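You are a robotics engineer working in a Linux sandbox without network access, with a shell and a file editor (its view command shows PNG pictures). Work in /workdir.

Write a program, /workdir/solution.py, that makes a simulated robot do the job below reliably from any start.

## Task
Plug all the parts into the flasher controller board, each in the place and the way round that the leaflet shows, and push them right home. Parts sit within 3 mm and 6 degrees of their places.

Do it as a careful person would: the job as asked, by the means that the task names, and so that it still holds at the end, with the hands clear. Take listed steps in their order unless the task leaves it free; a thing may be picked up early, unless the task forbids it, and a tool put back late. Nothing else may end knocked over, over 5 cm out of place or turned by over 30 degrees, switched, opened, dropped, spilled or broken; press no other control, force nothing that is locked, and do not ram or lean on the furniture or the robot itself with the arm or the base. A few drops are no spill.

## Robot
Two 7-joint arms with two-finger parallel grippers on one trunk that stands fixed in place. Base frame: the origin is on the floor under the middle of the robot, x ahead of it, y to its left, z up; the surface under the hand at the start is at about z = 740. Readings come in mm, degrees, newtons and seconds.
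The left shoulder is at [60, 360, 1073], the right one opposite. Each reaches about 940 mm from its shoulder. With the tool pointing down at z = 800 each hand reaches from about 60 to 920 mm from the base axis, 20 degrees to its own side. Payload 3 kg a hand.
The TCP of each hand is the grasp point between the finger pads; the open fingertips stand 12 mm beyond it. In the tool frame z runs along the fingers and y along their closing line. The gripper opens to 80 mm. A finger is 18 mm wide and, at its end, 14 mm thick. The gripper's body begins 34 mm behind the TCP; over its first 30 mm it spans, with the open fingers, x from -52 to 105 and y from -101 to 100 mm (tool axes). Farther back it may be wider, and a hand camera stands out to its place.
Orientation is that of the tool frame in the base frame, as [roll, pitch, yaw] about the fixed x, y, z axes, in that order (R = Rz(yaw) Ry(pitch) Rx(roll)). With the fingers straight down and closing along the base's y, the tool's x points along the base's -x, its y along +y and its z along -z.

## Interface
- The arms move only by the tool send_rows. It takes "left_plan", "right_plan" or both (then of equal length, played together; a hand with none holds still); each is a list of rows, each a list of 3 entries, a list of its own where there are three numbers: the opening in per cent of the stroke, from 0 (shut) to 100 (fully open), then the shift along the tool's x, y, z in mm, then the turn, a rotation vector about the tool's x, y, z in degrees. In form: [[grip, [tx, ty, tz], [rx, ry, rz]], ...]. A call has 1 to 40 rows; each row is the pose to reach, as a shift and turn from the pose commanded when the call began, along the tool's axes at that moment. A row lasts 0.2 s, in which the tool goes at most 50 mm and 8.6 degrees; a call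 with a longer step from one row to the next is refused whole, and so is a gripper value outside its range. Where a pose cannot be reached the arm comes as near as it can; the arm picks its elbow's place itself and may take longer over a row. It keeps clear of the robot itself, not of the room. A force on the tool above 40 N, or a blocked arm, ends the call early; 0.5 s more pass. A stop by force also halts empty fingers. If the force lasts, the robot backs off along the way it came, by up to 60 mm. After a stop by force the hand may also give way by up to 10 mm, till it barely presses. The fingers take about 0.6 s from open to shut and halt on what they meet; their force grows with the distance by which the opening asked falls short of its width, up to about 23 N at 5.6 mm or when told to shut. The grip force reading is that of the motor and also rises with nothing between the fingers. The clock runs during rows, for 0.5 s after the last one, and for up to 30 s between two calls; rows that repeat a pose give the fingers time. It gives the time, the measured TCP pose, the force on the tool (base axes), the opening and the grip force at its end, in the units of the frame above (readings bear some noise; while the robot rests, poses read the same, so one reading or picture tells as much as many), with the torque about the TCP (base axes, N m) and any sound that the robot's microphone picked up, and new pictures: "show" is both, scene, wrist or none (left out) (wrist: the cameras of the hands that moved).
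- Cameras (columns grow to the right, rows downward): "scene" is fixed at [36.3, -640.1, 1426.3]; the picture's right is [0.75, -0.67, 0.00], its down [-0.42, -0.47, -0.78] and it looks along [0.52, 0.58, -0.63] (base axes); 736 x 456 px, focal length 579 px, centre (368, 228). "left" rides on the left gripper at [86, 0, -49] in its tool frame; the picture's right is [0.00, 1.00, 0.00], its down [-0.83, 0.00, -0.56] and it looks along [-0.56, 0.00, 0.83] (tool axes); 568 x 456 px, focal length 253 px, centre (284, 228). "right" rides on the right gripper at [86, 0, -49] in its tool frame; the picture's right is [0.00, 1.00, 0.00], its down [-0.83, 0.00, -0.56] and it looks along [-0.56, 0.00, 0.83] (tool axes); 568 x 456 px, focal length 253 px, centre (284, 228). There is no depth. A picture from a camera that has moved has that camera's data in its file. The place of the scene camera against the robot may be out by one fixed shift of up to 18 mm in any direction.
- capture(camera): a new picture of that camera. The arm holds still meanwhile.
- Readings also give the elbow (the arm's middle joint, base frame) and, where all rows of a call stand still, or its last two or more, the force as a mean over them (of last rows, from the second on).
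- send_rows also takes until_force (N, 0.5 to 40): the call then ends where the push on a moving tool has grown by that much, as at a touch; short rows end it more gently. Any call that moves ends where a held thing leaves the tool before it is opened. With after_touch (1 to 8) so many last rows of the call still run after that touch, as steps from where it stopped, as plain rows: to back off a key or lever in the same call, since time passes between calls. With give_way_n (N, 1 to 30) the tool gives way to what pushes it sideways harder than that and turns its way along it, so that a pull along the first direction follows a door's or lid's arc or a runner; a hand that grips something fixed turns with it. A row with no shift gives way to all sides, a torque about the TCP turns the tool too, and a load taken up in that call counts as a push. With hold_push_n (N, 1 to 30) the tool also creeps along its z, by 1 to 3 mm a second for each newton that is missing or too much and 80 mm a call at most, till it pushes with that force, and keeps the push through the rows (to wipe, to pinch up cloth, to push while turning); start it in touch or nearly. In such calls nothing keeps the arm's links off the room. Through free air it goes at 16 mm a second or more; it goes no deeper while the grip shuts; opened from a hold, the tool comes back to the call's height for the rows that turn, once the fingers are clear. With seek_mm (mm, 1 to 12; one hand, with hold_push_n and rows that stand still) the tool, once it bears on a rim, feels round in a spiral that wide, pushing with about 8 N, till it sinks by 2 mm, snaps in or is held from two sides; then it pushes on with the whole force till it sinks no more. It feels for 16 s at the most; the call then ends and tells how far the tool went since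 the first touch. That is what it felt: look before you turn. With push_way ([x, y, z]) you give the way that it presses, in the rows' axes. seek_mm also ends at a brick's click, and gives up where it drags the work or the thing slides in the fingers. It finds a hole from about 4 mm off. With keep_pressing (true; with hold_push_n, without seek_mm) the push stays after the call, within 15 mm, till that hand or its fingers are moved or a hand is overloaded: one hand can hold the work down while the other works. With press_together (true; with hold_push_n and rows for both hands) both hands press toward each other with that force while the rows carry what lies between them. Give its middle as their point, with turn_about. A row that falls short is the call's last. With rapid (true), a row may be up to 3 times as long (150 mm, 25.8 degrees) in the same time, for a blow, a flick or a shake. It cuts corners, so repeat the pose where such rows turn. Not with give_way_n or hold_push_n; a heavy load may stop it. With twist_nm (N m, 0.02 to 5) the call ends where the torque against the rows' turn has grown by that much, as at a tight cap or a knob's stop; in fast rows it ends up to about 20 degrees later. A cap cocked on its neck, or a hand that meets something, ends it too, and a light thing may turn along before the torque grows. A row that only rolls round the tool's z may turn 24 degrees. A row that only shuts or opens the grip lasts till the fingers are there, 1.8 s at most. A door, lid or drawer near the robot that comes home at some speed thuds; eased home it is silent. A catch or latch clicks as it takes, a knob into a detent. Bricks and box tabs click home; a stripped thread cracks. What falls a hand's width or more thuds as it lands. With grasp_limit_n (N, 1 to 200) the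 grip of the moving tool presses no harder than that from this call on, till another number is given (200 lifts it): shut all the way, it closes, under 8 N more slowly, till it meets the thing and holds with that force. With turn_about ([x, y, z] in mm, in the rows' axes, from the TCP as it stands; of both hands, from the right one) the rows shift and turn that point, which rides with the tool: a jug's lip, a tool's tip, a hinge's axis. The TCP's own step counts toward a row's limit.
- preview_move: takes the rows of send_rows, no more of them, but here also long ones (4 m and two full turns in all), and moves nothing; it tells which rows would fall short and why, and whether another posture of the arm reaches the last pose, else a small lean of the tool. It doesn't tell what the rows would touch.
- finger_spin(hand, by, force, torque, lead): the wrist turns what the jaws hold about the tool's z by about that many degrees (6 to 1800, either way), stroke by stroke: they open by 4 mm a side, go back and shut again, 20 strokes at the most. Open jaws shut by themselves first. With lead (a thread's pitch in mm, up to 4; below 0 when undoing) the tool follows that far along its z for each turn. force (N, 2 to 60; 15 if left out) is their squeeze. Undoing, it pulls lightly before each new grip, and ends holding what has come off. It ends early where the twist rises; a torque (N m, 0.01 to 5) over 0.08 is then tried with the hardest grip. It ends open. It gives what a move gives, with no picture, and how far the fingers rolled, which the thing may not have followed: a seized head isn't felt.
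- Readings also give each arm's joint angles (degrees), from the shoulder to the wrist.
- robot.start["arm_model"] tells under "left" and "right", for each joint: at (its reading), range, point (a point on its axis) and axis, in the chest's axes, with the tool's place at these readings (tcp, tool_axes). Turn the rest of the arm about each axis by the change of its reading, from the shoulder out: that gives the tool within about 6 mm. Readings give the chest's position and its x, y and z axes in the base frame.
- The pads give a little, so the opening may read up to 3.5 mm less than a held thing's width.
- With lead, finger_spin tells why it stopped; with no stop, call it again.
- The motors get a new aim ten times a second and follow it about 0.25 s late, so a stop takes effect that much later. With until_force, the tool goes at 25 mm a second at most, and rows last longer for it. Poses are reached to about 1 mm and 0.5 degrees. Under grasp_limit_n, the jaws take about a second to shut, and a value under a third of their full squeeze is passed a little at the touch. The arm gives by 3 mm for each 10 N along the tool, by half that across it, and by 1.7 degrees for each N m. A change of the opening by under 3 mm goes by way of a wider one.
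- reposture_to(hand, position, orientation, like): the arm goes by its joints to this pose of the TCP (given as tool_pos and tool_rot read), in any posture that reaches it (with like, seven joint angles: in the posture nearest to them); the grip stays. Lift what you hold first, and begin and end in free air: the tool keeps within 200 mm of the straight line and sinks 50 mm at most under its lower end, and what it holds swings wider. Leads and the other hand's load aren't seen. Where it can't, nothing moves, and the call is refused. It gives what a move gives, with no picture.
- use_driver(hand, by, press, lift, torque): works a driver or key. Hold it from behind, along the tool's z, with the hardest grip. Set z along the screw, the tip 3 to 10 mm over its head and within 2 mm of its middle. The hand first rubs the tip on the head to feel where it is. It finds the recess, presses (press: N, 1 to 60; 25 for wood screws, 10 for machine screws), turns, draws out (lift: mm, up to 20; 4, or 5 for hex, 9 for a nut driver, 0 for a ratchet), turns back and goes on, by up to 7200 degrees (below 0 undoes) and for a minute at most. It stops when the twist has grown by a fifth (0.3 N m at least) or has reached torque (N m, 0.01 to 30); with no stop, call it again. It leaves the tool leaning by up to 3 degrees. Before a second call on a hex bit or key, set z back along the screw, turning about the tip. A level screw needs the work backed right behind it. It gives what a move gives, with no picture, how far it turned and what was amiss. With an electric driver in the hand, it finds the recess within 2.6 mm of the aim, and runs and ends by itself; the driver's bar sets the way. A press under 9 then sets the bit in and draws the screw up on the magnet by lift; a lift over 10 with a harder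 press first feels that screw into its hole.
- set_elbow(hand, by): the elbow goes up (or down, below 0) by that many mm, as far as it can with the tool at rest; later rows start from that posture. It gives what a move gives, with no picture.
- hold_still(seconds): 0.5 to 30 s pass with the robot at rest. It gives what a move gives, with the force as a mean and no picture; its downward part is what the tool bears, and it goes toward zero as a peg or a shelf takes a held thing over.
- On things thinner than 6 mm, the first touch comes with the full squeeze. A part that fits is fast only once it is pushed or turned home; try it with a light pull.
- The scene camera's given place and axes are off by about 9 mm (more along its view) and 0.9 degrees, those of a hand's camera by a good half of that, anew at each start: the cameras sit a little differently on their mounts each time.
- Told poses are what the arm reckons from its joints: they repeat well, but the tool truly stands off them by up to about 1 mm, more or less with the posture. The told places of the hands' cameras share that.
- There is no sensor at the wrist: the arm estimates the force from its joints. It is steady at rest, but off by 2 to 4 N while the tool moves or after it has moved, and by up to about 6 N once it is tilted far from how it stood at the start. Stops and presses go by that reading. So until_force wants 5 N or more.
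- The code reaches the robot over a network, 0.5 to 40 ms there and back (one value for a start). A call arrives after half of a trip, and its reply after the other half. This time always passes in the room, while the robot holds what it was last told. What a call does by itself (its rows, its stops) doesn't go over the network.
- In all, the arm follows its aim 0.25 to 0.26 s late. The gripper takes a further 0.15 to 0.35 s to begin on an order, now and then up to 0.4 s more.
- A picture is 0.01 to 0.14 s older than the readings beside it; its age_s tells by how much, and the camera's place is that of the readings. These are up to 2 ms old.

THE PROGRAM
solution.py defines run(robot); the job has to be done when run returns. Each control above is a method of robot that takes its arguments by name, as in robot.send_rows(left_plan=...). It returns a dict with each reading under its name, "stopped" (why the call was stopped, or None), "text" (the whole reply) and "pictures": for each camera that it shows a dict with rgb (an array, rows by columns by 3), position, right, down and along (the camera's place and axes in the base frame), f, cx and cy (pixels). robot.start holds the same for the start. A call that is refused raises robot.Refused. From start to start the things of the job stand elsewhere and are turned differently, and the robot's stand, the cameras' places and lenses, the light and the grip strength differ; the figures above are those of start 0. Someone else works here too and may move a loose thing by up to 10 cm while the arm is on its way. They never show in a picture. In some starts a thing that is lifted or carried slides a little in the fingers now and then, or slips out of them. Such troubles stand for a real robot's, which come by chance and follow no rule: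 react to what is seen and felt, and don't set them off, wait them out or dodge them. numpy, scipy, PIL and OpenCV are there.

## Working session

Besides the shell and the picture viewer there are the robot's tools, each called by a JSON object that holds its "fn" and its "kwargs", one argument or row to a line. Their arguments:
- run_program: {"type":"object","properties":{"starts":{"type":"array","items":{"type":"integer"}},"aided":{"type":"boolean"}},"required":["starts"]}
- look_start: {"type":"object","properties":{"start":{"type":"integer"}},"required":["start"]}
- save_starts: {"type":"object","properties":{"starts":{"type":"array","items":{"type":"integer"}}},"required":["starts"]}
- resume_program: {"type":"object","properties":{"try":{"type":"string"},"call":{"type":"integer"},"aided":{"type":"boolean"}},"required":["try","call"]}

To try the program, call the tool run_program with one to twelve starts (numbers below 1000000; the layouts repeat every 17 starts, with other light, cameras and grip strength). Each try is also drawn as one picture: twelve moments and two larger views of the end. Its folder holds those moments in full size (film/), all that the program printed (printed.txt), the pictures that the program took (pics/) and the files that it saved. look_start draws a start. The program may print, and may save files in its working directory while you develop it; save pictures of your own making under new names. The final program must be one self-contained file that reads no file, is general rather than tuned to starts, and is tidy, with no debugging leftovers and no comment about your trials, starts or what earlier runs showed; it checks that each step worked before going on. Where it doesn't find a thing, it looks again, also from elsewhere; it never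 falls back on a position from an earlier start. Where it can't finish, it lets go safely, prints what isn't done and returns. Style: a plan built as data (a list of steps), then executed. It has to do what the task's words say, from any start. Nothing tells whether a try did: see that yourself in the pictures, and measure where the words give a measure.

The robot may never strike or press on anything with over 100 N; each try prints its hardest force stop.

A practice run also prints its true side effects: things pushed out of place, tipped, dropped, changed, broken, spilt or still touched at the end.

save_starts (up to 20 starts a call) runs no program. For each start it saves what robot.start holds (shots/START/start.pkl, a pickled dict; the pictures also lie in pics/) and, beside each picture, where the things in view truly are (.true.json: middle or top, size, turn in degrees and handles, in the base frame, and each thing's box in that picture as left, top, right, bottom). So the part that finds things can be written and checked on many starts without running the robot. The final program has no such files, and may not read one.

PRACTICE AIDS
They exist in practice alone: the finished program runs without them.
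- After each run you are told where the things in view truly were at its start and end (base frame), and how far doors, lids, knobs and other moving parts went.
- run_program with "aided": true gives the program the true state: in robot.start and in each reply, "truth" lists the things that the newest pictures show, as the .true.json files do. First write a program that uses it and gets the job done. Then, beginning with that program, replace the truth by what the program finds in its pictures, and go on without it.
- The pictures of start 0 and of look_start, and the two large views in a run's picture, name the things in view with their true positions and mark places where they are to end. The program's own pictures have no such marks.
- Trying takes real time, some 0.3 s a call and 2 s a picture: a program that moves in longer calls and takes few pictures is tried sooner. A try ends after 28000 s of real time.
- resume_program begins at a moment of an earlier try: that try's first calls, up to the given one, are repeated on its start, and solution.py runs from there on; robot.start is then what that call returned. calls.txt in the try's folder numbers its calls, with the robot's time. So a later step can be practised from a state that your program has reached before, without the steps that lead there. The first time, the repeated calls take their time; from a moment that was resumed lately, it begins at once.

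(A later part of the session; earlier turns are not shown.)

View /workdir/tmp/m0.png

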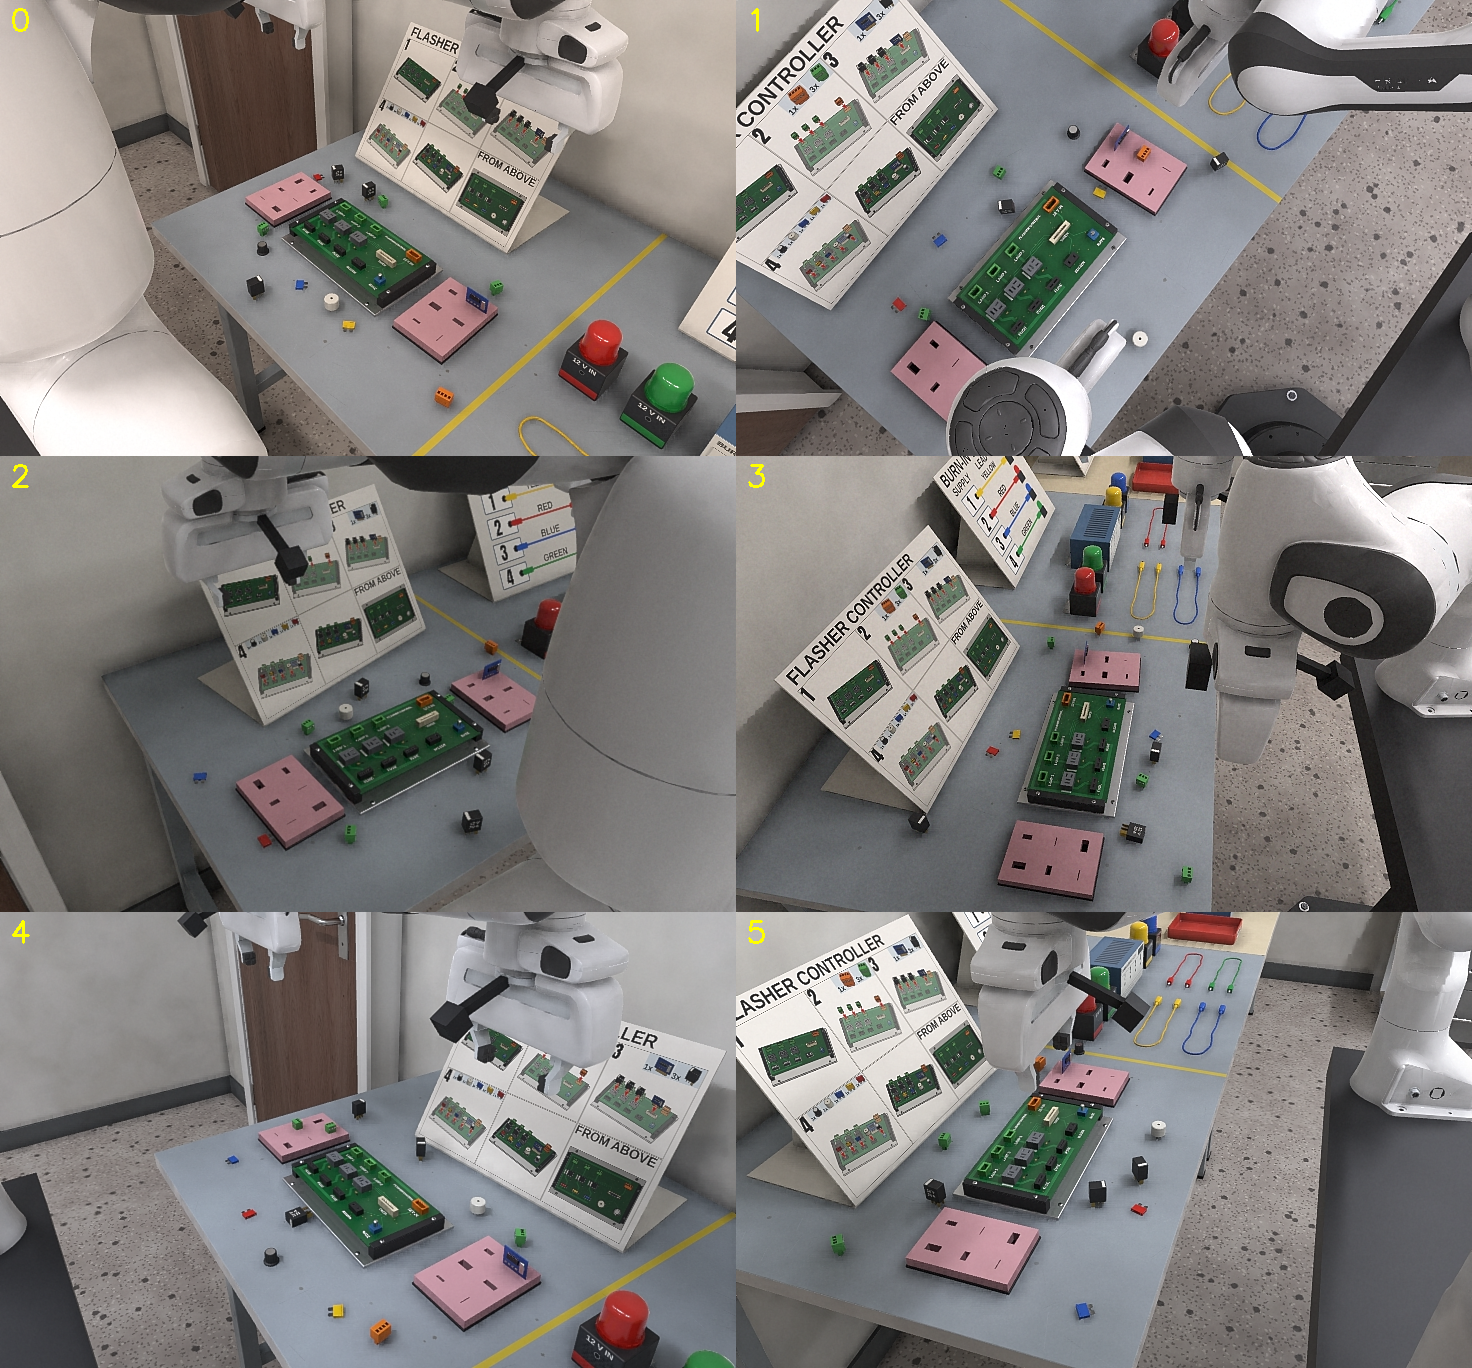

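View /workdir/tmp/m1.png

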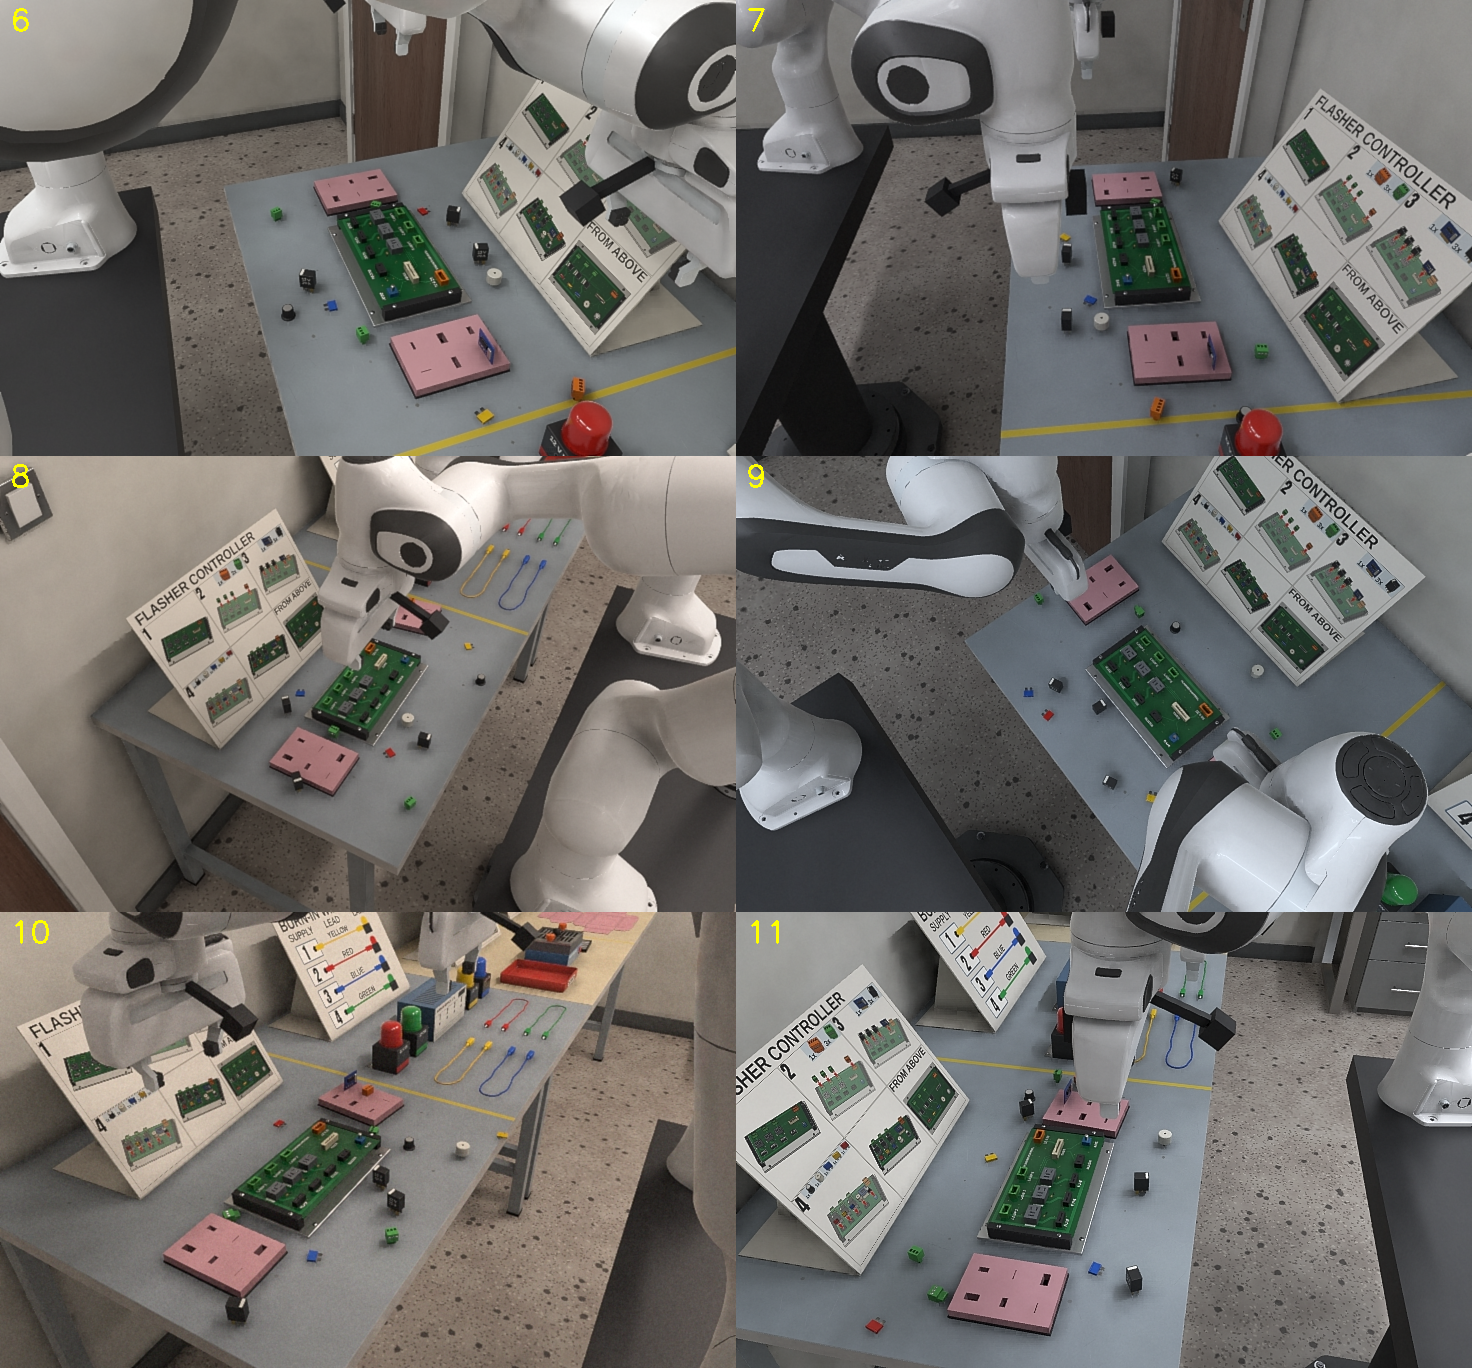

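View /workdir/tmp/m2.png

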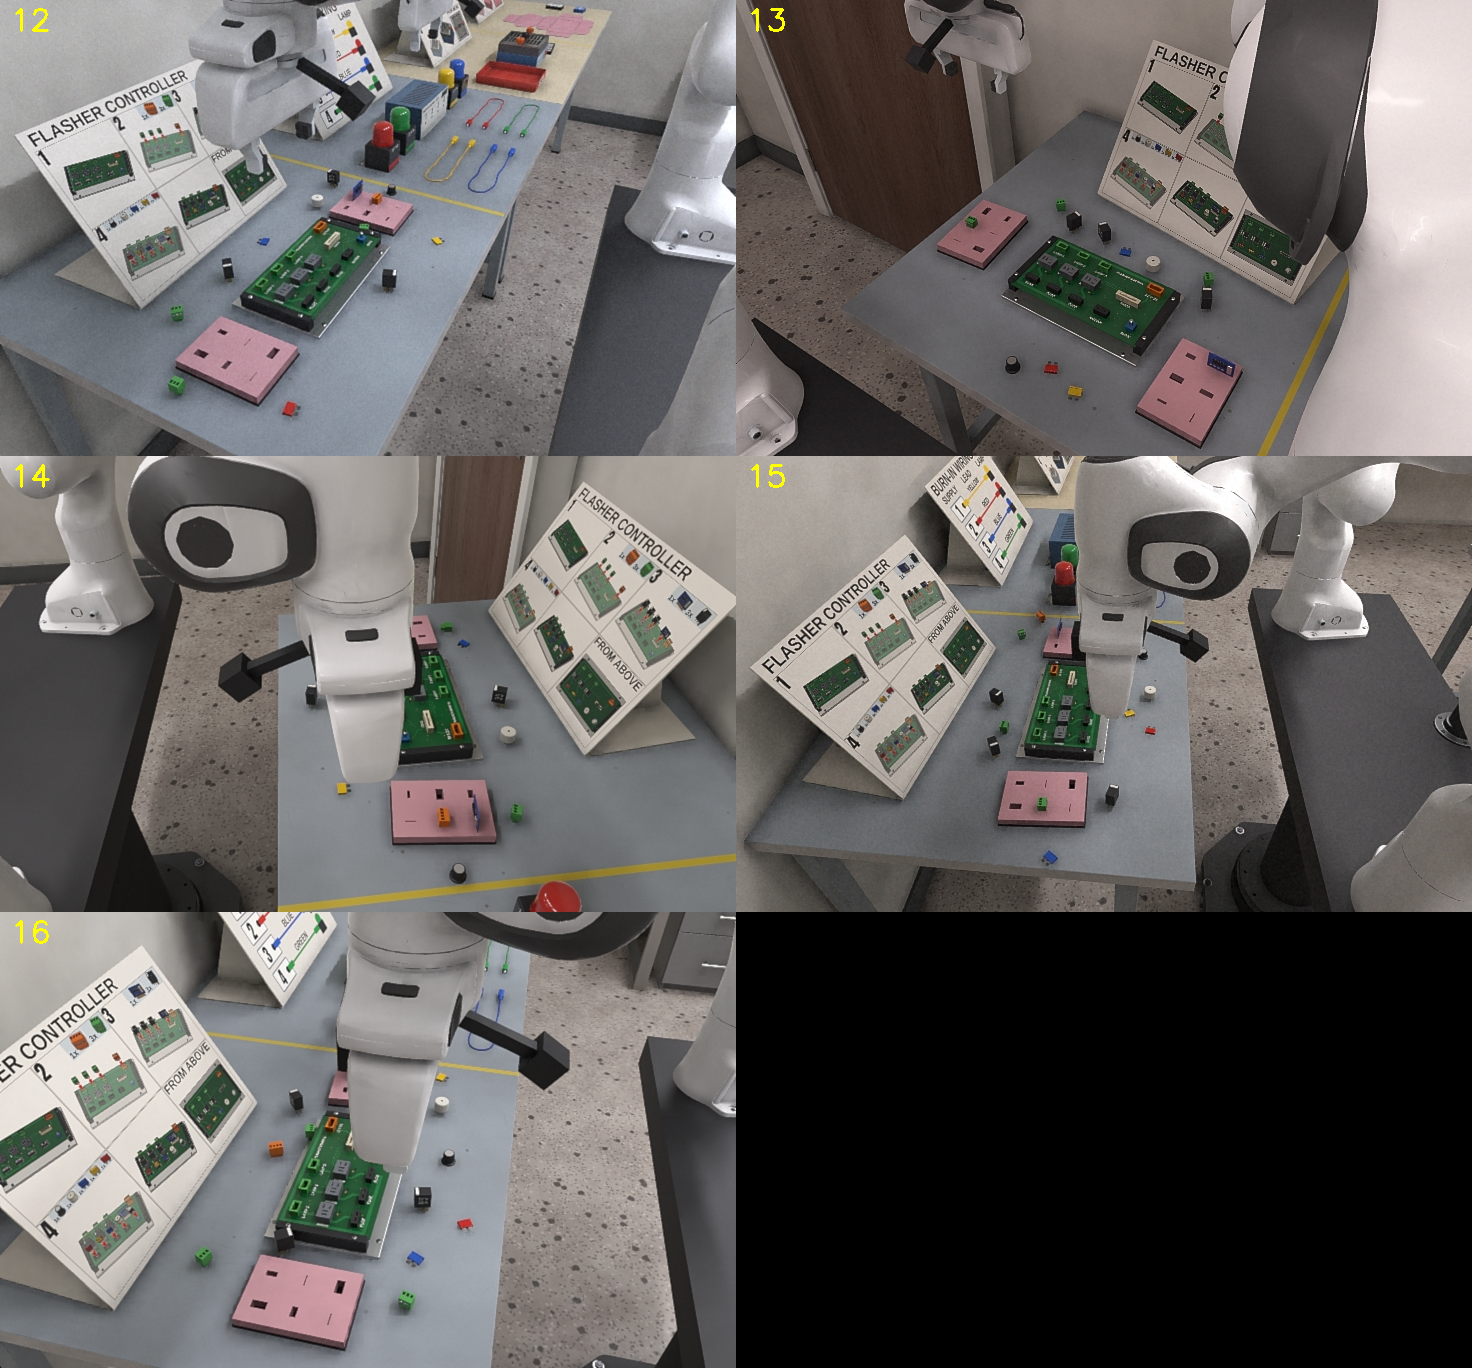

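```bash
cd /workdir; mkdir -p dev; cat > dev/base.py <<'E'
import math, pickle, json, time
import numpy as np, cv2
from scipy.spatial.transform import Rotation as Rot
def rotm(rpy): return Rot.from_euler('xyz', rpy, degrees=True).as_matrix()
def rv(axis, deg): 
    a=np.asarray(axis,float); return Rot.from_rotvec(a/np.linalg.norm(a)*math.radians(deg)).as_matrix()
X,Y,Z=np.eye(3)
DOWN=np.diag([-1.,1,-1])
def tool(yaw=0,tilt=0):
    return rv(Z,yaw)@DOWN@rv(Y,tilt)
CAMP=np.array([86.,0,-49]); CAMA=np.array([-0.563,0,0.8266])
class Dev:
    def __init__(s,robot):
        s.r=robot; s.last=robot.start; s.grip={'left':100,'right':100}; s.log=[]
    def pose(s,h):
        return rotm(s.last[h+'_tool_rot']),np.array(s.last[h+'_tool_pos'],float)
    def rows(s,h,R,p,step=40,ang=7.5,grip=None):
        R0,p0=s.pose(h)
        d=R0.T@(np.asarray(p,float)-p0); w=Rot.from_matrix(R0.T@R).as_rotvec(degrees=True)
        n=max(1,int(math.ceil(max(np.linalg.norm(d)/step,np.linalg.norm(w)/ang))))
        g=s.grip[h] if grip is None else grip
        s.grip[h]=g
        return [[g,(d*k/n).tolist(),(w*k/n).tolist()] for k in range(1,n+1)]
    def move(s,h,R,p,step=40,ang=7.5,grip=None,hold=1,**kw):
        while True:
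            rows=s.rows(h,R,p,step,ang,grip); more=len(rows)+hold>40
            rows=rows[:35] if more else rows+[rows[-1]]*hold
            s.last=s.r.send_rows(**{h+'_plan':rows},**kw)
            if s.last['stopped']: print('STOP',s.last['stopped']); break
            if not more: break
        R1,p1=s.pose(h)
        print(h,'t',s.last['time_s'],'err',np.round(p1-p,1),np.round(Rot.from_matrix(R1@R.T).as_rotvec(degrees=True),1),'F',s.last[h+'_wrist_force'],'w',s.last[h+'_width'],'q',s.last[h+'_joint angles'])
        return s.last
    def setgrip(s,h,g,**kw):
        s.grip[h]=g
        s.last=s.r.send_rows(**{h+'_plan':[[g,[0,0,0],[0,0,0]]]*3},**kw)
        print(h,'grip',s.last[h+'_width'],s.last[h+'_grasp_force'],s.last['stopped'])
    def look(s,h,target,dist,yaw=0,tilt=0,**kw):
        R=tool(yaw,tilt); p=np.asarray(target,float)-R@CAMA*dist-R@CAMP
        s.move(h,R,p,**kw); return s.snap(h)
    def snap(s,c,tag=''):
        r=s.r.capture(camera=c)
        s.log.append(dict(cam=c,tag=tag,pic=r['pictures'][c],state={k:v for k,v in s.last.items() if k not in('pictures',)},truth=r.get('truth')))
        return r
    def save(s): pickle.dump(s.log,open('log.pkl','wb'))
E
cat > dev/e1.py <<'E'
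def run(robot):
    d=Dev(robot)
    print(robot.start.keys()); print(robot.start.get('truth'))
    h='right'
    # leaflet
    r=d.look(h,[815,-45,875],300,0,-20); print(r.keys(), r['text'])
    for y in (-185,-45,95):
        d.look(h,[850,y,925],170,0,-20) if y<0 else None
        d.look(h,[775,y,810],170,0,-20) if y<0 else None
    d.move(h,tool(),[500,-300,1000])
    h='left'
    d.look(h,[850,95,925],170,0,-20)
    d.look(h,[775,95,810],170,0,-20)
    d.move(h,tool(),[500,300,1000])
    h='right'
    d.look(h,[530,-75,760],260,0,34)
    d.look(h,[530,-140,760],140,0,34)
    d.look(h,[530,-10,760],140,0,34)
    d.look(h,[530,-140,760],150,0,0)
    d.look(h,[530,-10,760],150,0,0)
    d.look(h,[531,-285,760],150,0,20)
    d.look(h,[410,-140,745],140,0,10)
    d.save()
E
cat dev/base.py dev/e1.py > solution.py
```

```text
(no output)
```

{"fn": "run_program", "kwargs": {
  "starts": [0],
  "aided": true
}}

```text
start 0: the program ran to its end; ended at 31 s after 30 calls; force stops 0; side effects: none; picture: runs/003_start0/film.png
truly, at the start (base frame, mm): relay middle [655.0, 32.0, 758.0], turned -9.0 degrees; red fuse middle [629.0, 158.0, 742.0], turned -106.0 degrees; green terminal plug middle [438.0, 79.0, 751.0], turned 8.0 degrees; relay middle [650.0, 120.0, 758.0], turned -25.0 degrees; yellow fuse middle [409.0, -195.0, 742.0], turned 132.0 degrees; green terminal plug middle [660.0, -4.0, 751.0], turned -106.0 degrees; relay middle [341.0, -45.0, 758.0], turned 172.0 degrees; blue fuse middle [410.0, -74.0, 742.0], turned -133.0 degrees; green terminal plug middle [637.0, -299.0, 751.0], turned 164.0 degrees; orange terminal plug middle [417.0, -383.0, 751.0], turned 106.0 degrees; timer card middle [573.0, -306.0, 769.0], turned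 -87.0 degrees; buzzer middle [415.0, -147.0, 752.0], turned -47.0 degrees; black knob middle [410.0, 41.0, 749.0], turned -94.0 degrees; parts holder middle [533.0, 132.0, 748.0], turned -90.0 degrees; parts holder middle [531.0, -285.0, 748.0], turned -87.0 degrees; leaflet middle [829.0, -45.0, 873.0], turned -91.0 degrees
truly, at the end (base frame, mm): relay middle [655.0, 32.0, 758.0], turned -9.0 degrees; green terminal plug middle [438.0, 79.0, 751.0], turned 8.0 degrees; yellow fuse middle [409.0, -195.0, 742.0], turned 132.0 degrees; green terminal plug middle [660.0, -4.0, 751.0], turned -106.0 degrees; relay middle [341.0, -45.0, 758.0], turned 172.0 degrees; blue fuse middle [410.0, -74.0, 742.0], turned -133.0 degrees; green terminal plug middle [637.0, -299.0, 751.0], turned 164.0 degrees; orange terminal plug middle [417.0, -383.0, 751.0], turned 106.0 degrees; timer card middle [573.0, -306.0, 769.0], turned -87.0 degrees; buzzer middle [415.0, -147.0, 752.0], turned -47.0 degrees; black knob middle [410.0, 41.0, 749.0], turned -94.0 degrees; parts holder middle [531.0, -285.0, 748.0], turned -87.0 degrees; parts holder middle [533.0, 132.0, 748.0], turned -90.0 degrees; leaflet middle [829.0, -45.0, 873.0], turned -91.0 degrees; yellow lead middle [473.0, -563.0, 742.0]
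0, 18.0], 'yaw': -94.0, 'tilt': 0, 'foot_top_z': [740.0, 758.0]}, {'name': 'parts holder', 'centre': [533.0, 132.0, 748.0], 'size': [100.0, 140.0, 17.0], 'yaw': -90.0, 'tilt': 0, 'foot_top_z': [740.0, 757.0]}, {'name': 'parts holder', 'centre': [531.0, -285.0, 748.0], 'size': [100.0, 140.0, 17.0], 'yaw': -87.0, 'tilt': 0, 'foot_top_z': [740.0, 757.0]}, {'name': 'leaflet', 'centre': [829.0, -45.0, 873.0], 'size': [420.0, 193.0, 265.0], 'yaw': -91.0, 'tilt': 0, 'foot_top_z': [740.0, 1005.0]}]
right t 2.5 err [-0.4 -0.7 -0.4] [-0.1 -0.1 -0.2] F [-1.6, -0.6, -0.4] w 80.0 q [21.0, 17.9, 8.4, 105.8, -19.0, 40.2, 41.6]
dict_keys(['stopped', 'text', 'taken', 'truth', 'pictures']) taken
right t 4.3 err [ 1.4  0.  -1.1] [0.2 0.3 0.1] F [-0.2, -0.9, -1.1] w 80.0 q [8.3, 34.1, 6.8, 85.2, -12.1, 42.0, 20.8]
right t 5.8 err [-0.3  0.   1. ] [-0.1 -0.3  0.2] F [-0.6, 0.0, 0.3] w 80.0 q [11.6, 31.4, 2.9, 108.2, -17.3, 21.6, 28.7]
right t 7.6 err [-0.4  0.6 -0.3] [-0.2  0.1  0. ] F [-0.5, -1.1, -0.9] w 80.0 q [21.0, 43.9, 4.7, 68.1, -14.8, 50.6, 31.6]
right t 9.2 err [ 0.6  0.4 -0.5] [0.3 0.1 0. ] F [0.8, 0.9, 0.4] w 80.0 q [23.9, 39.1, 2.0, 94.1, -19.0, 30.0, 40.4]
right t 12.0 err [-0.5  0.3  0.3] [-0.  -0.5 -0.3] F [-0.8, 0.1, 1.4] w 80.0 q [5.2, -12.5, 2.6, 144.0, 0.6, 48.0, 7.6]
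left t 14.1 err [ 0.  -0.1 -0.1] [-0.  -0.  -0.1] F [0.3, 0.4, -1.0] w 80.0 q [17.1, 39.2, 4.7, 76.3, -13.5, 46.5, 27.9]
left t 15.7 err [ 0.3 -0.2  0.1] [-0.  -0.1 -0.1] F [-0.8, -0.4, -0.8] w 80.0 q [20.4, 35.7, 1.4, 100.2, -18.2, 26.4, 36.4]
left t 18.3 err [-0.4 -0.3  0.1] [-0.2  0.1  0. ] F [0.1, -1.9, -0.1] w 80.0 q [4.6, -12.3, 3.1, 143.7, 1.2, 48.7, 7.0]
right t 20.4 err [-0.4  0.  -0.9] [-0.1  0.4  0.2] F [-1.1, -1.3, 1.7] w 80.0 q [15.3, 35.3, 11.4, 87.9, 7.9, 88.6, 24.0]
right t 22.0 err [-0.2  0.3  0.6] [ 0.1 -0.1  0.1] F [-1.0, -0.1, 2.8] w 80.0 q [12.3, 41.6, 8.7, 96.0, 5.6, 74.9, 17.2]
right t 23.6 err [ 0.2  0.  -0. ] [ 0.  -0.2  0.1] F [0.2, -0.6, 1.9] w 80.0 q [20.7, 51.1, 11.8, 79.6, 7.3, 79.8, 27.2]
right t 25.3 err [-0.8 -0.3  0.1] [-0.   0.  -0.2] F [-1.1, 1.2, 1.3] w 80.0 q [20.2, 19.2, 4.5, 133.4, -3.2, 27.4, 27.5]
right t 26.9 err [ 0.2  0.7 -0.5] [-0.1  0.  -0.1] F [-1.3, -1.3, 0.0] w 80.0 q [30.4, 27.6, 6.1, 118.9, -5.2, 33.9, 40.3]
right t 29.2 err [ 0.8 -0.1 -0.2] [0.1 0.3 0.2] F [-0.6, 0.4, 2.5] w 80.0 q [5.3, 25.0, 2.4, 120.7, 2.1, 54.4, 6.0]
right t 31.0 err [-0.6  0.1 -0.4] [-0.2  0.1 -0.3] F [-1.0, 0.4, 1.6] w 80.0 q [19.1, 15.2, 10.3, 144.4, 4.2, 29.6, 25.7]
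```

```bash
cd /workdir; ls runs/003_start0 runs/003_start0/pics; head -c 600 runs/003_start0/printed.txt; head -5 runs/003_start0/calls.txt; cat > dev/mont.py <<'E'
import sys, cv2, numpy as np
# mont.py out cols scale rot files...
out,cols,sc,rot=sys.argv[1],int(sys.argv[2]),float(sys.argv[3]),int(sys.argv[4])
ims=[]
for f in sys.argv[5:]:
    crop=None
    if ':' in f: f,c=f.split(':'); crop=list(map(int,c.split(',')))
    im=cv2.imread(f)
    if crop: im=im[crop[1]:crop[3],crop[0]:crop[2]]
    if rot: im=im[::-1,::-1]
    im=cv2.resize(im,None,fx=sc,fy=sc,interpolation=cv2.INTER_CUBIC if sc>1 else cv2.INTER_AREA)
    cv2.putText(im,f.split('/')[-1][:-4],(4,14),0,0.5,(0,255,255),1)
    ims.append(im)
H=max(i.shape[0] for i in ims);W=max(i.shape[1] for i in ims)
ims=[cv2.copyMakeBorder(i,0,H-i.shape[0],0,W-i.shape[1],0) for i in ims]
while len(ims)%cols: ims.append(ims[0]*0)
cv2.imwrite(out,np.vstack([np.hstack(ims[i:i+cols]) for i in range(0,len(ims),cols)]))
E
P=runs/003_start0/pics; python3 dev/mont.py tmp/a.png 3 1 1 $(ls $P/*.png | grep -v 000_ | head -7)
```

```text
runs/003_start0:
calls.txt
film
film.png
log.pkl
pics
printed.txt
solution.py

runs/003_start0/pics:
000_left.json
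000_left.png
000_right.json
000_right.png
000_scene.json
000_scene.png
002_right.json
002_right.png
004_right.json
004_right.png
007_right.json
007_right.png
009_right.json
009_right.png
011_right.json
011_right.png
015_left.json
015_left.png
017_left.json
017_left.png
021_right.json
021_right.png
023_right.json
023_right.png
026_right.json
026_right.png
028_right.json
028_right.png
030_right.json
030_right.png
033_right.json
033_right.png
035_right.json
035_right.png
dict_keys(['stopped', 'text', 'time_s', 'left_tool_pos', 'left_tool_rot', 'left_wrist_force', 'left_wrist_torque', 'left_width', 'left_grasp_force', 'left_joint angles', 'left_elbow', 'right_tool_pos', 'right_tool_rot', 'right_wrist_force', 'right_wrist_torque', 'right_width', 'right_grasp_force', 'right_joint angles', 'right_elbow', 'chest position', 'chest axes', 'truth', 'pictures', 'arm_model'])
[{'name': 'relay', 'centre': [655.0, 32.0, 758.0], 'size': [23.0, 16.0, 37.0], 'yaw': -9.0, 'tilt': 0, 'foot_top_z': [740.0, 777.0]}, {'name': 'red fuse', 'centre': [629.0, 158.0, 742.0], 'size': [1 2.5 s send_rows
2 2.5 s capture
3 4.3 s send_rows
4 4.3 s capture
5 5.8 s send_rows
```

View /workdir/tmp/a.png

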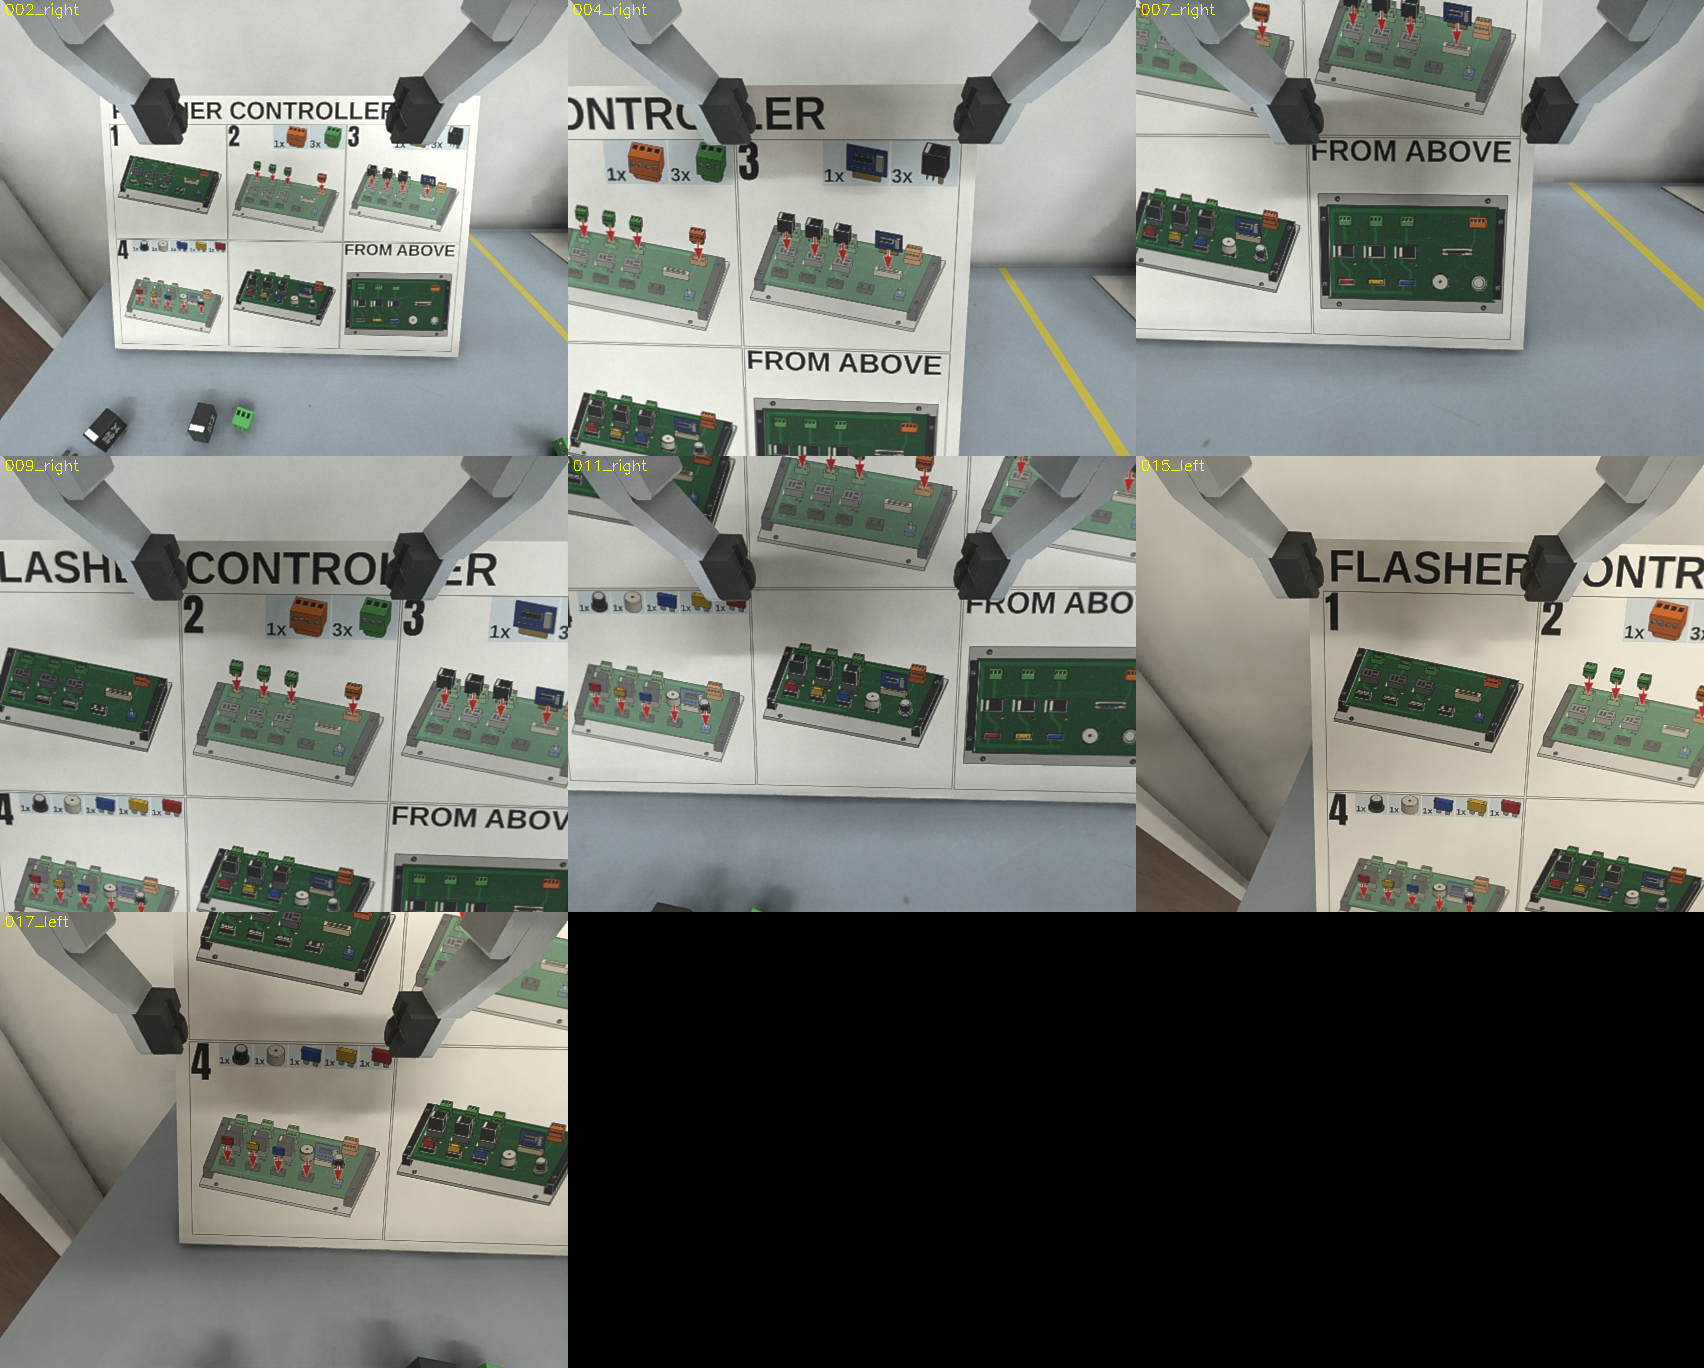

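```bash
cd /workdir; P=runs/003_start0/pics; python3 dev/mont.py tmp/a.png 2 3.6 1 $P/007_right.png:180,130,400,270 $P/011_right.png:170,140,390,280 $P/004_right.png:150,120,400,320 $P/009_right.png:160,120,400,320;  python3 dev/mont.py tmp/b.png 3 1.15 1 $P/023_right.png $P/026_right.png $P/028_right.png $P/030_right.png $P/033_right.png $P/035_right.png
```

```text
(no output)
```

View /workdir/tmp/a.png

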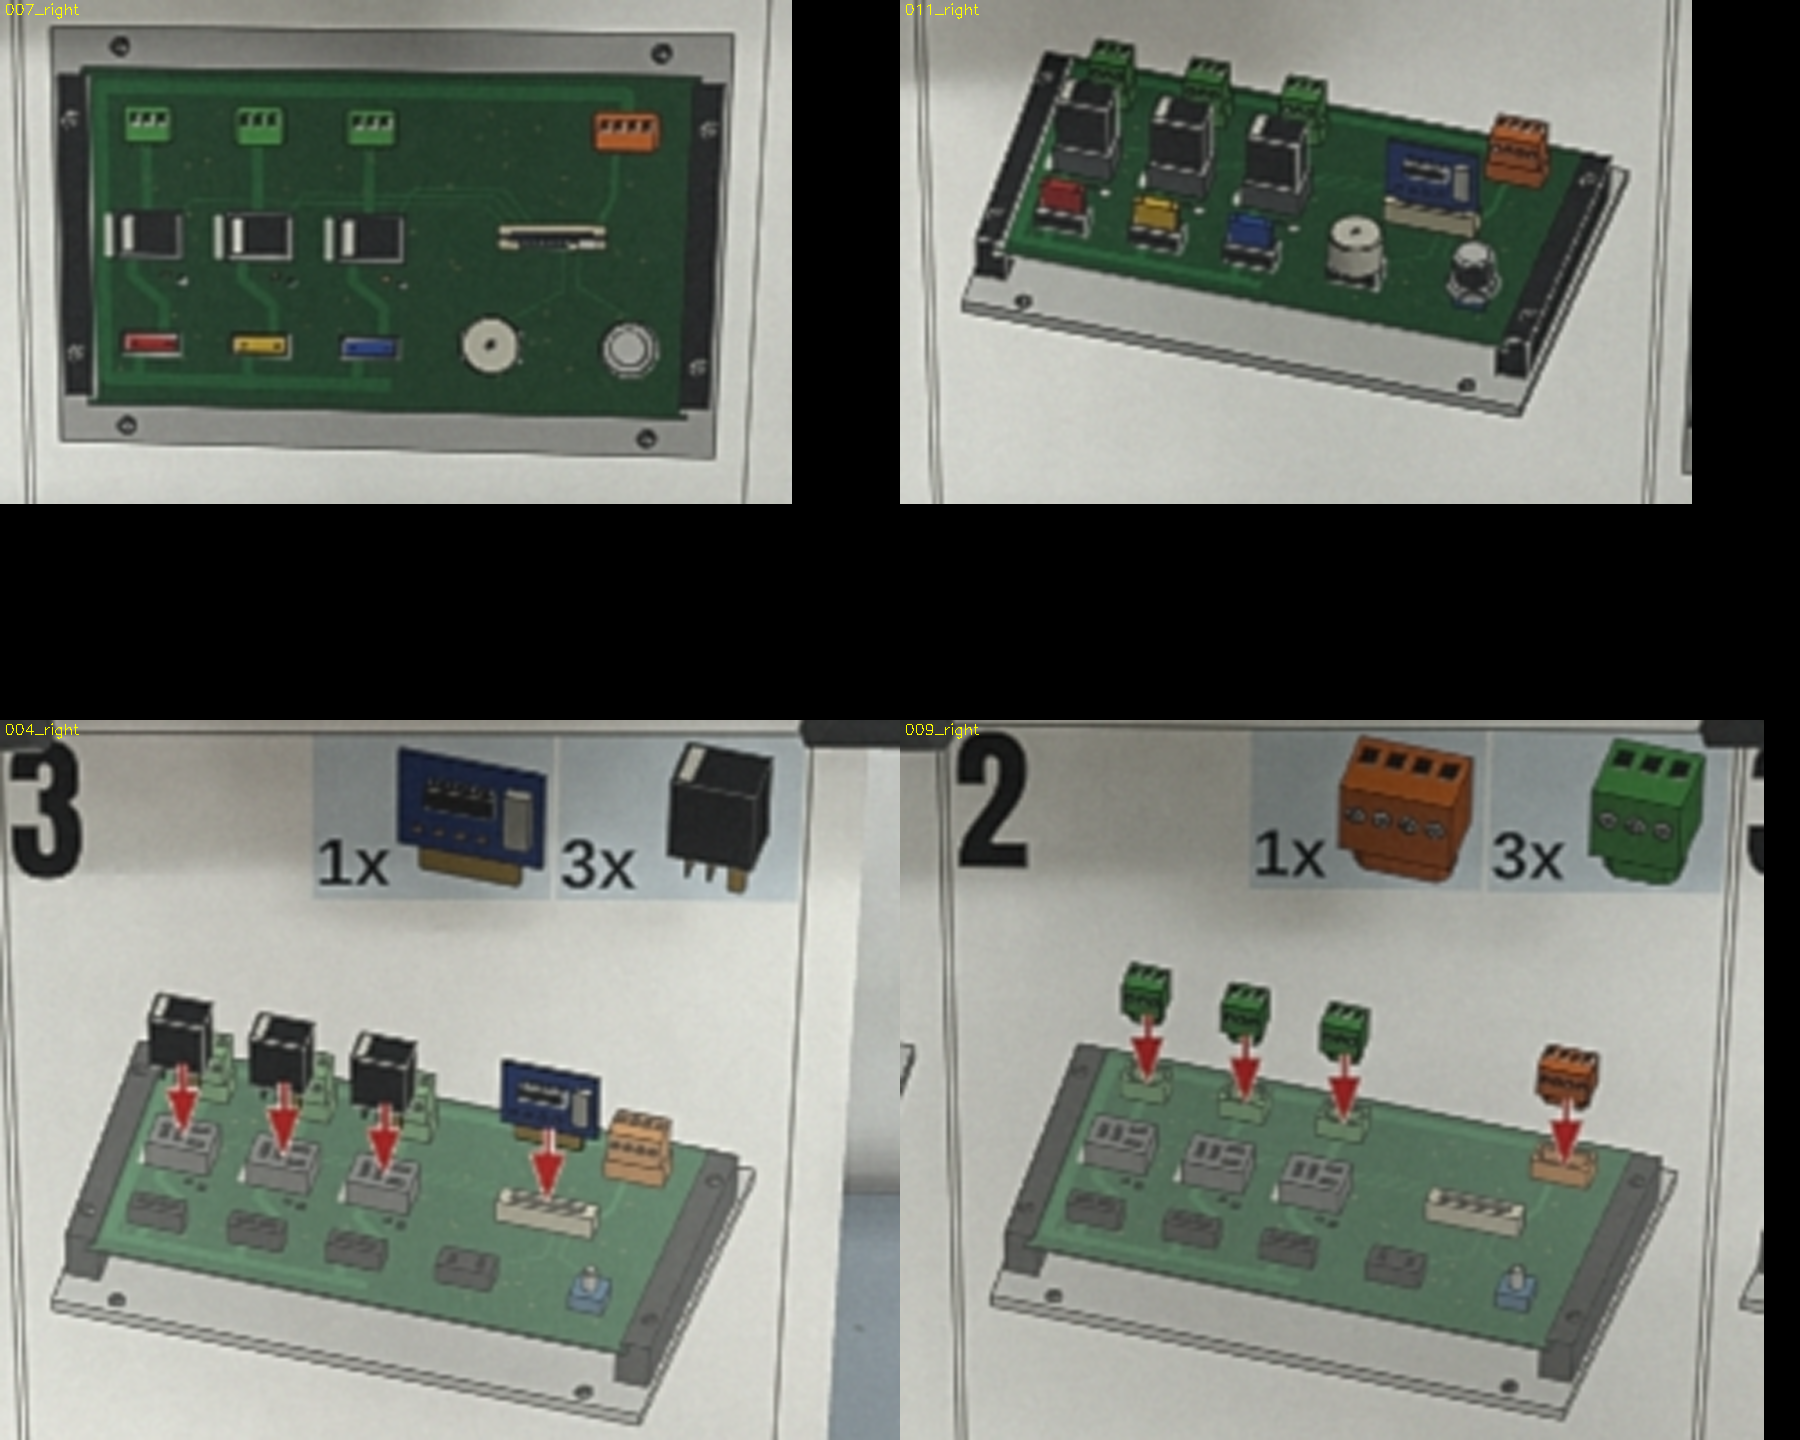

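View /workdir/tmp/b.png

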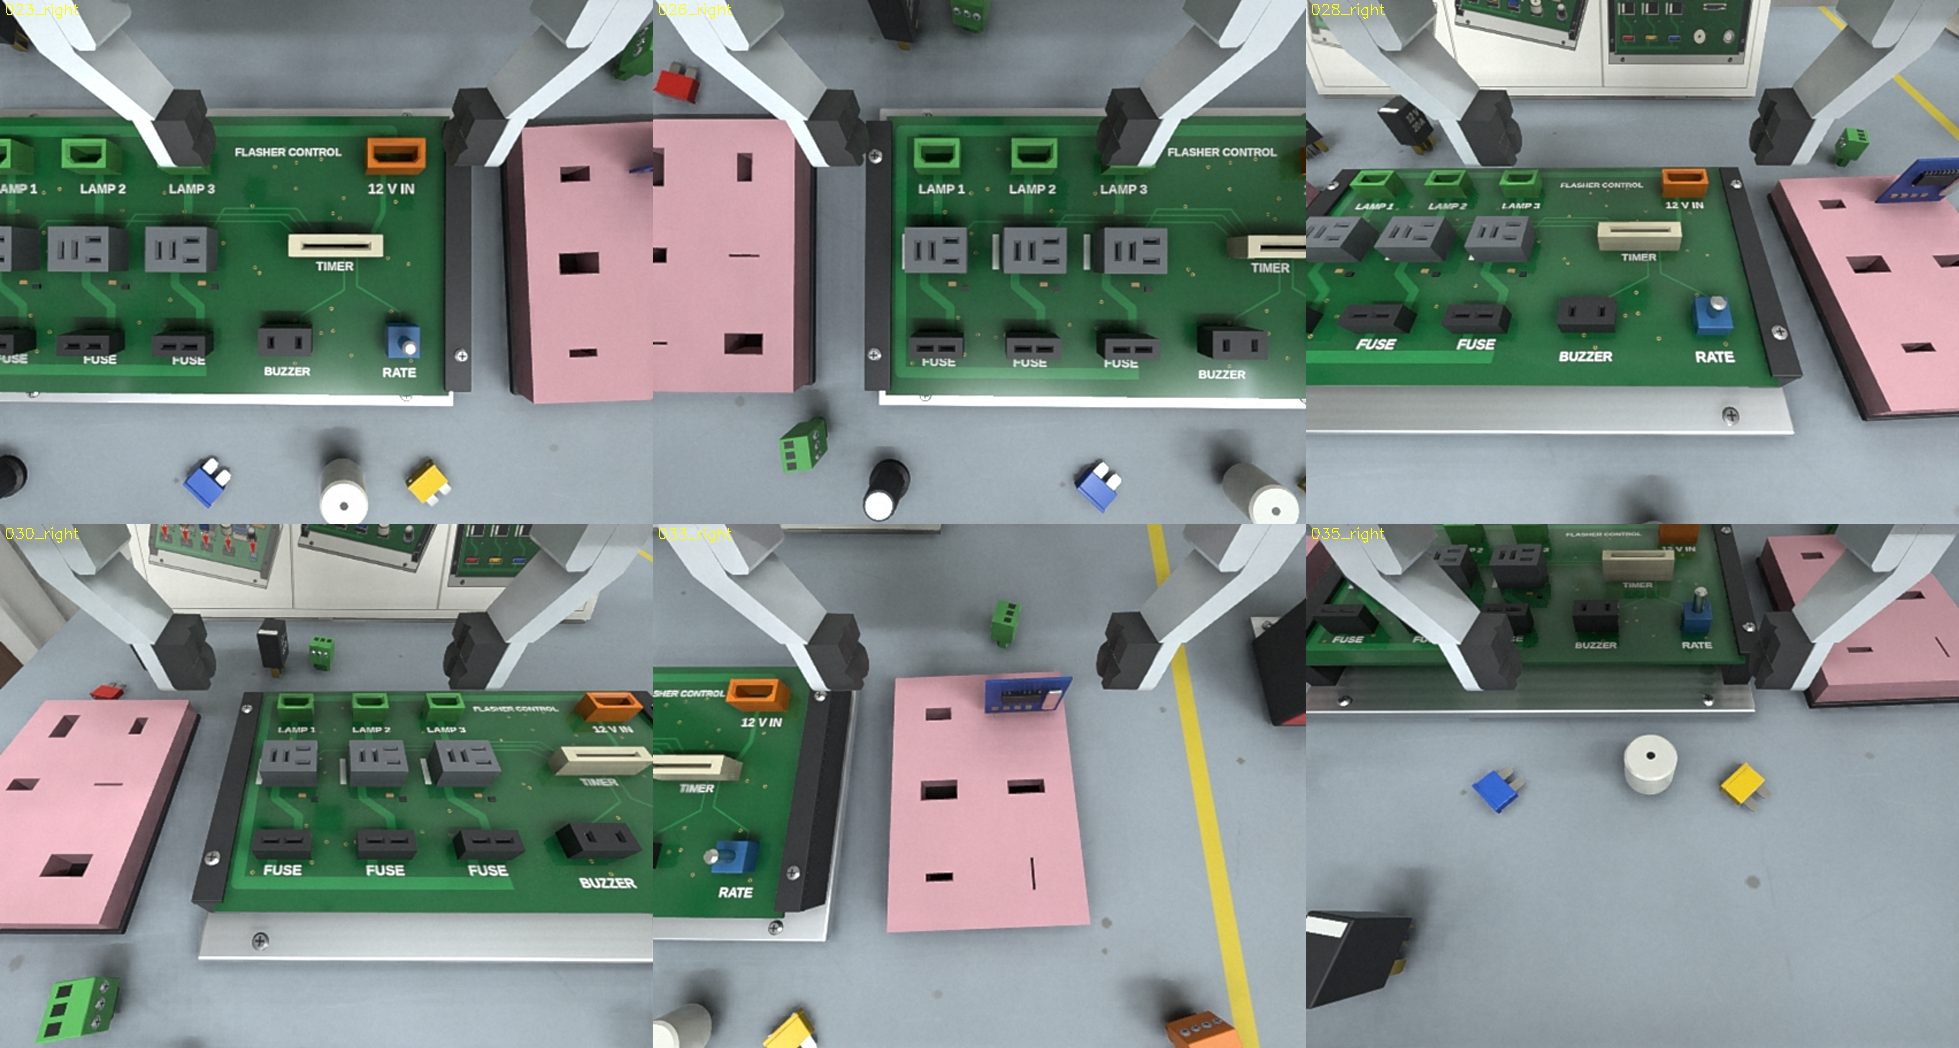

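```bash
cd /workdir; cat > dev/e2.py <<'E'
def run(robot):
    d=Dev(robot)
    h='left'
    d.move(h,tool(),[450,420,1050])
    h='right'
    for g in (100,70,40,20,0,100):
        d.setgrip(h,g); d.snap(h,'fing')
    B=[530,-75,765]
    for yaw,tilt,dist,dy in [(0,34,240,0),(0,10,200,0),(0,34,130,-70),(0,34,130,0),(0,34,130,70),(0,0,135,70),(0,0,135,0),(0,0,135,-70),(-45,15,180,0),(-80,34,200,0),(-80,0,140,-70),(-80,0,140,60),(45,20,180,0),(90,34,200,0),(90,0,140,60),(90,0,140,-60),(135,15,170,0),(180,10,150,-60),(180,10,150,60),(90,20,250,0),(0,20,250,0)]:
        d.look(h,[B[0],B[1]+dy,B[2]],dist,yaw,tilt); d.log[-1]['tag']='board'
    def around(name,c,views):
        for yaw,tilt,dz,dx in views:
            R=tool(yaw,tilt)
            p=np.array(c,float)+[0,0,dz]+rv(Z,yaw)@X*dx
            d.move(h,R,p); d.snap(h,name)
        d.move(h,tool(yaw),p+[0,0,80])
    V=lambda ys,dz=30:[(y,t,z,x) for y in ys for t,z,x in((0,dz,15),(30,dz+5,45))]
    d.move(h,tool(),[417,-383,880])
    around('orange',[417,-383,751],V([0,90,180]))
    d.move(h,tool(),[417,-200,880])
    around('yellow',[409,-195,742],V([0,90],50))
    around('buzzer',[415,-147,752],V([0,-60,60],40))
    around('relay',[341,-45,758],V([-70,0,90,180],40))
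    around('knob',[410,41,749],V([0,70],45))
    around('green',[438,79,751],V([0,70],45))
    d.move(h,tool(),[573,-306,880])
    around('timer',[573,-306,769],V([0,90,180],45))
    d.move(h,tool(),[450,-200,1000])
    # the right hand seen from the left camera
    d.setgrip('right',25)
    for yaw in (0,90,180):
        d.move('right',tool(yaw),[500,-120,930])
        d.look('left',[500,-120,990],300,-90,-50); d.log[-1]['tag']='hand'
        d.look('left',[500,-120,935],190,-90,-50); d.log[-1]['tag']='hand'
        d.look('left',[500,-120,990],350,-90,-50)
    d.save()
E
cat dev/base.py dev/e2.py > solution.py
```

```text
(no output)
```

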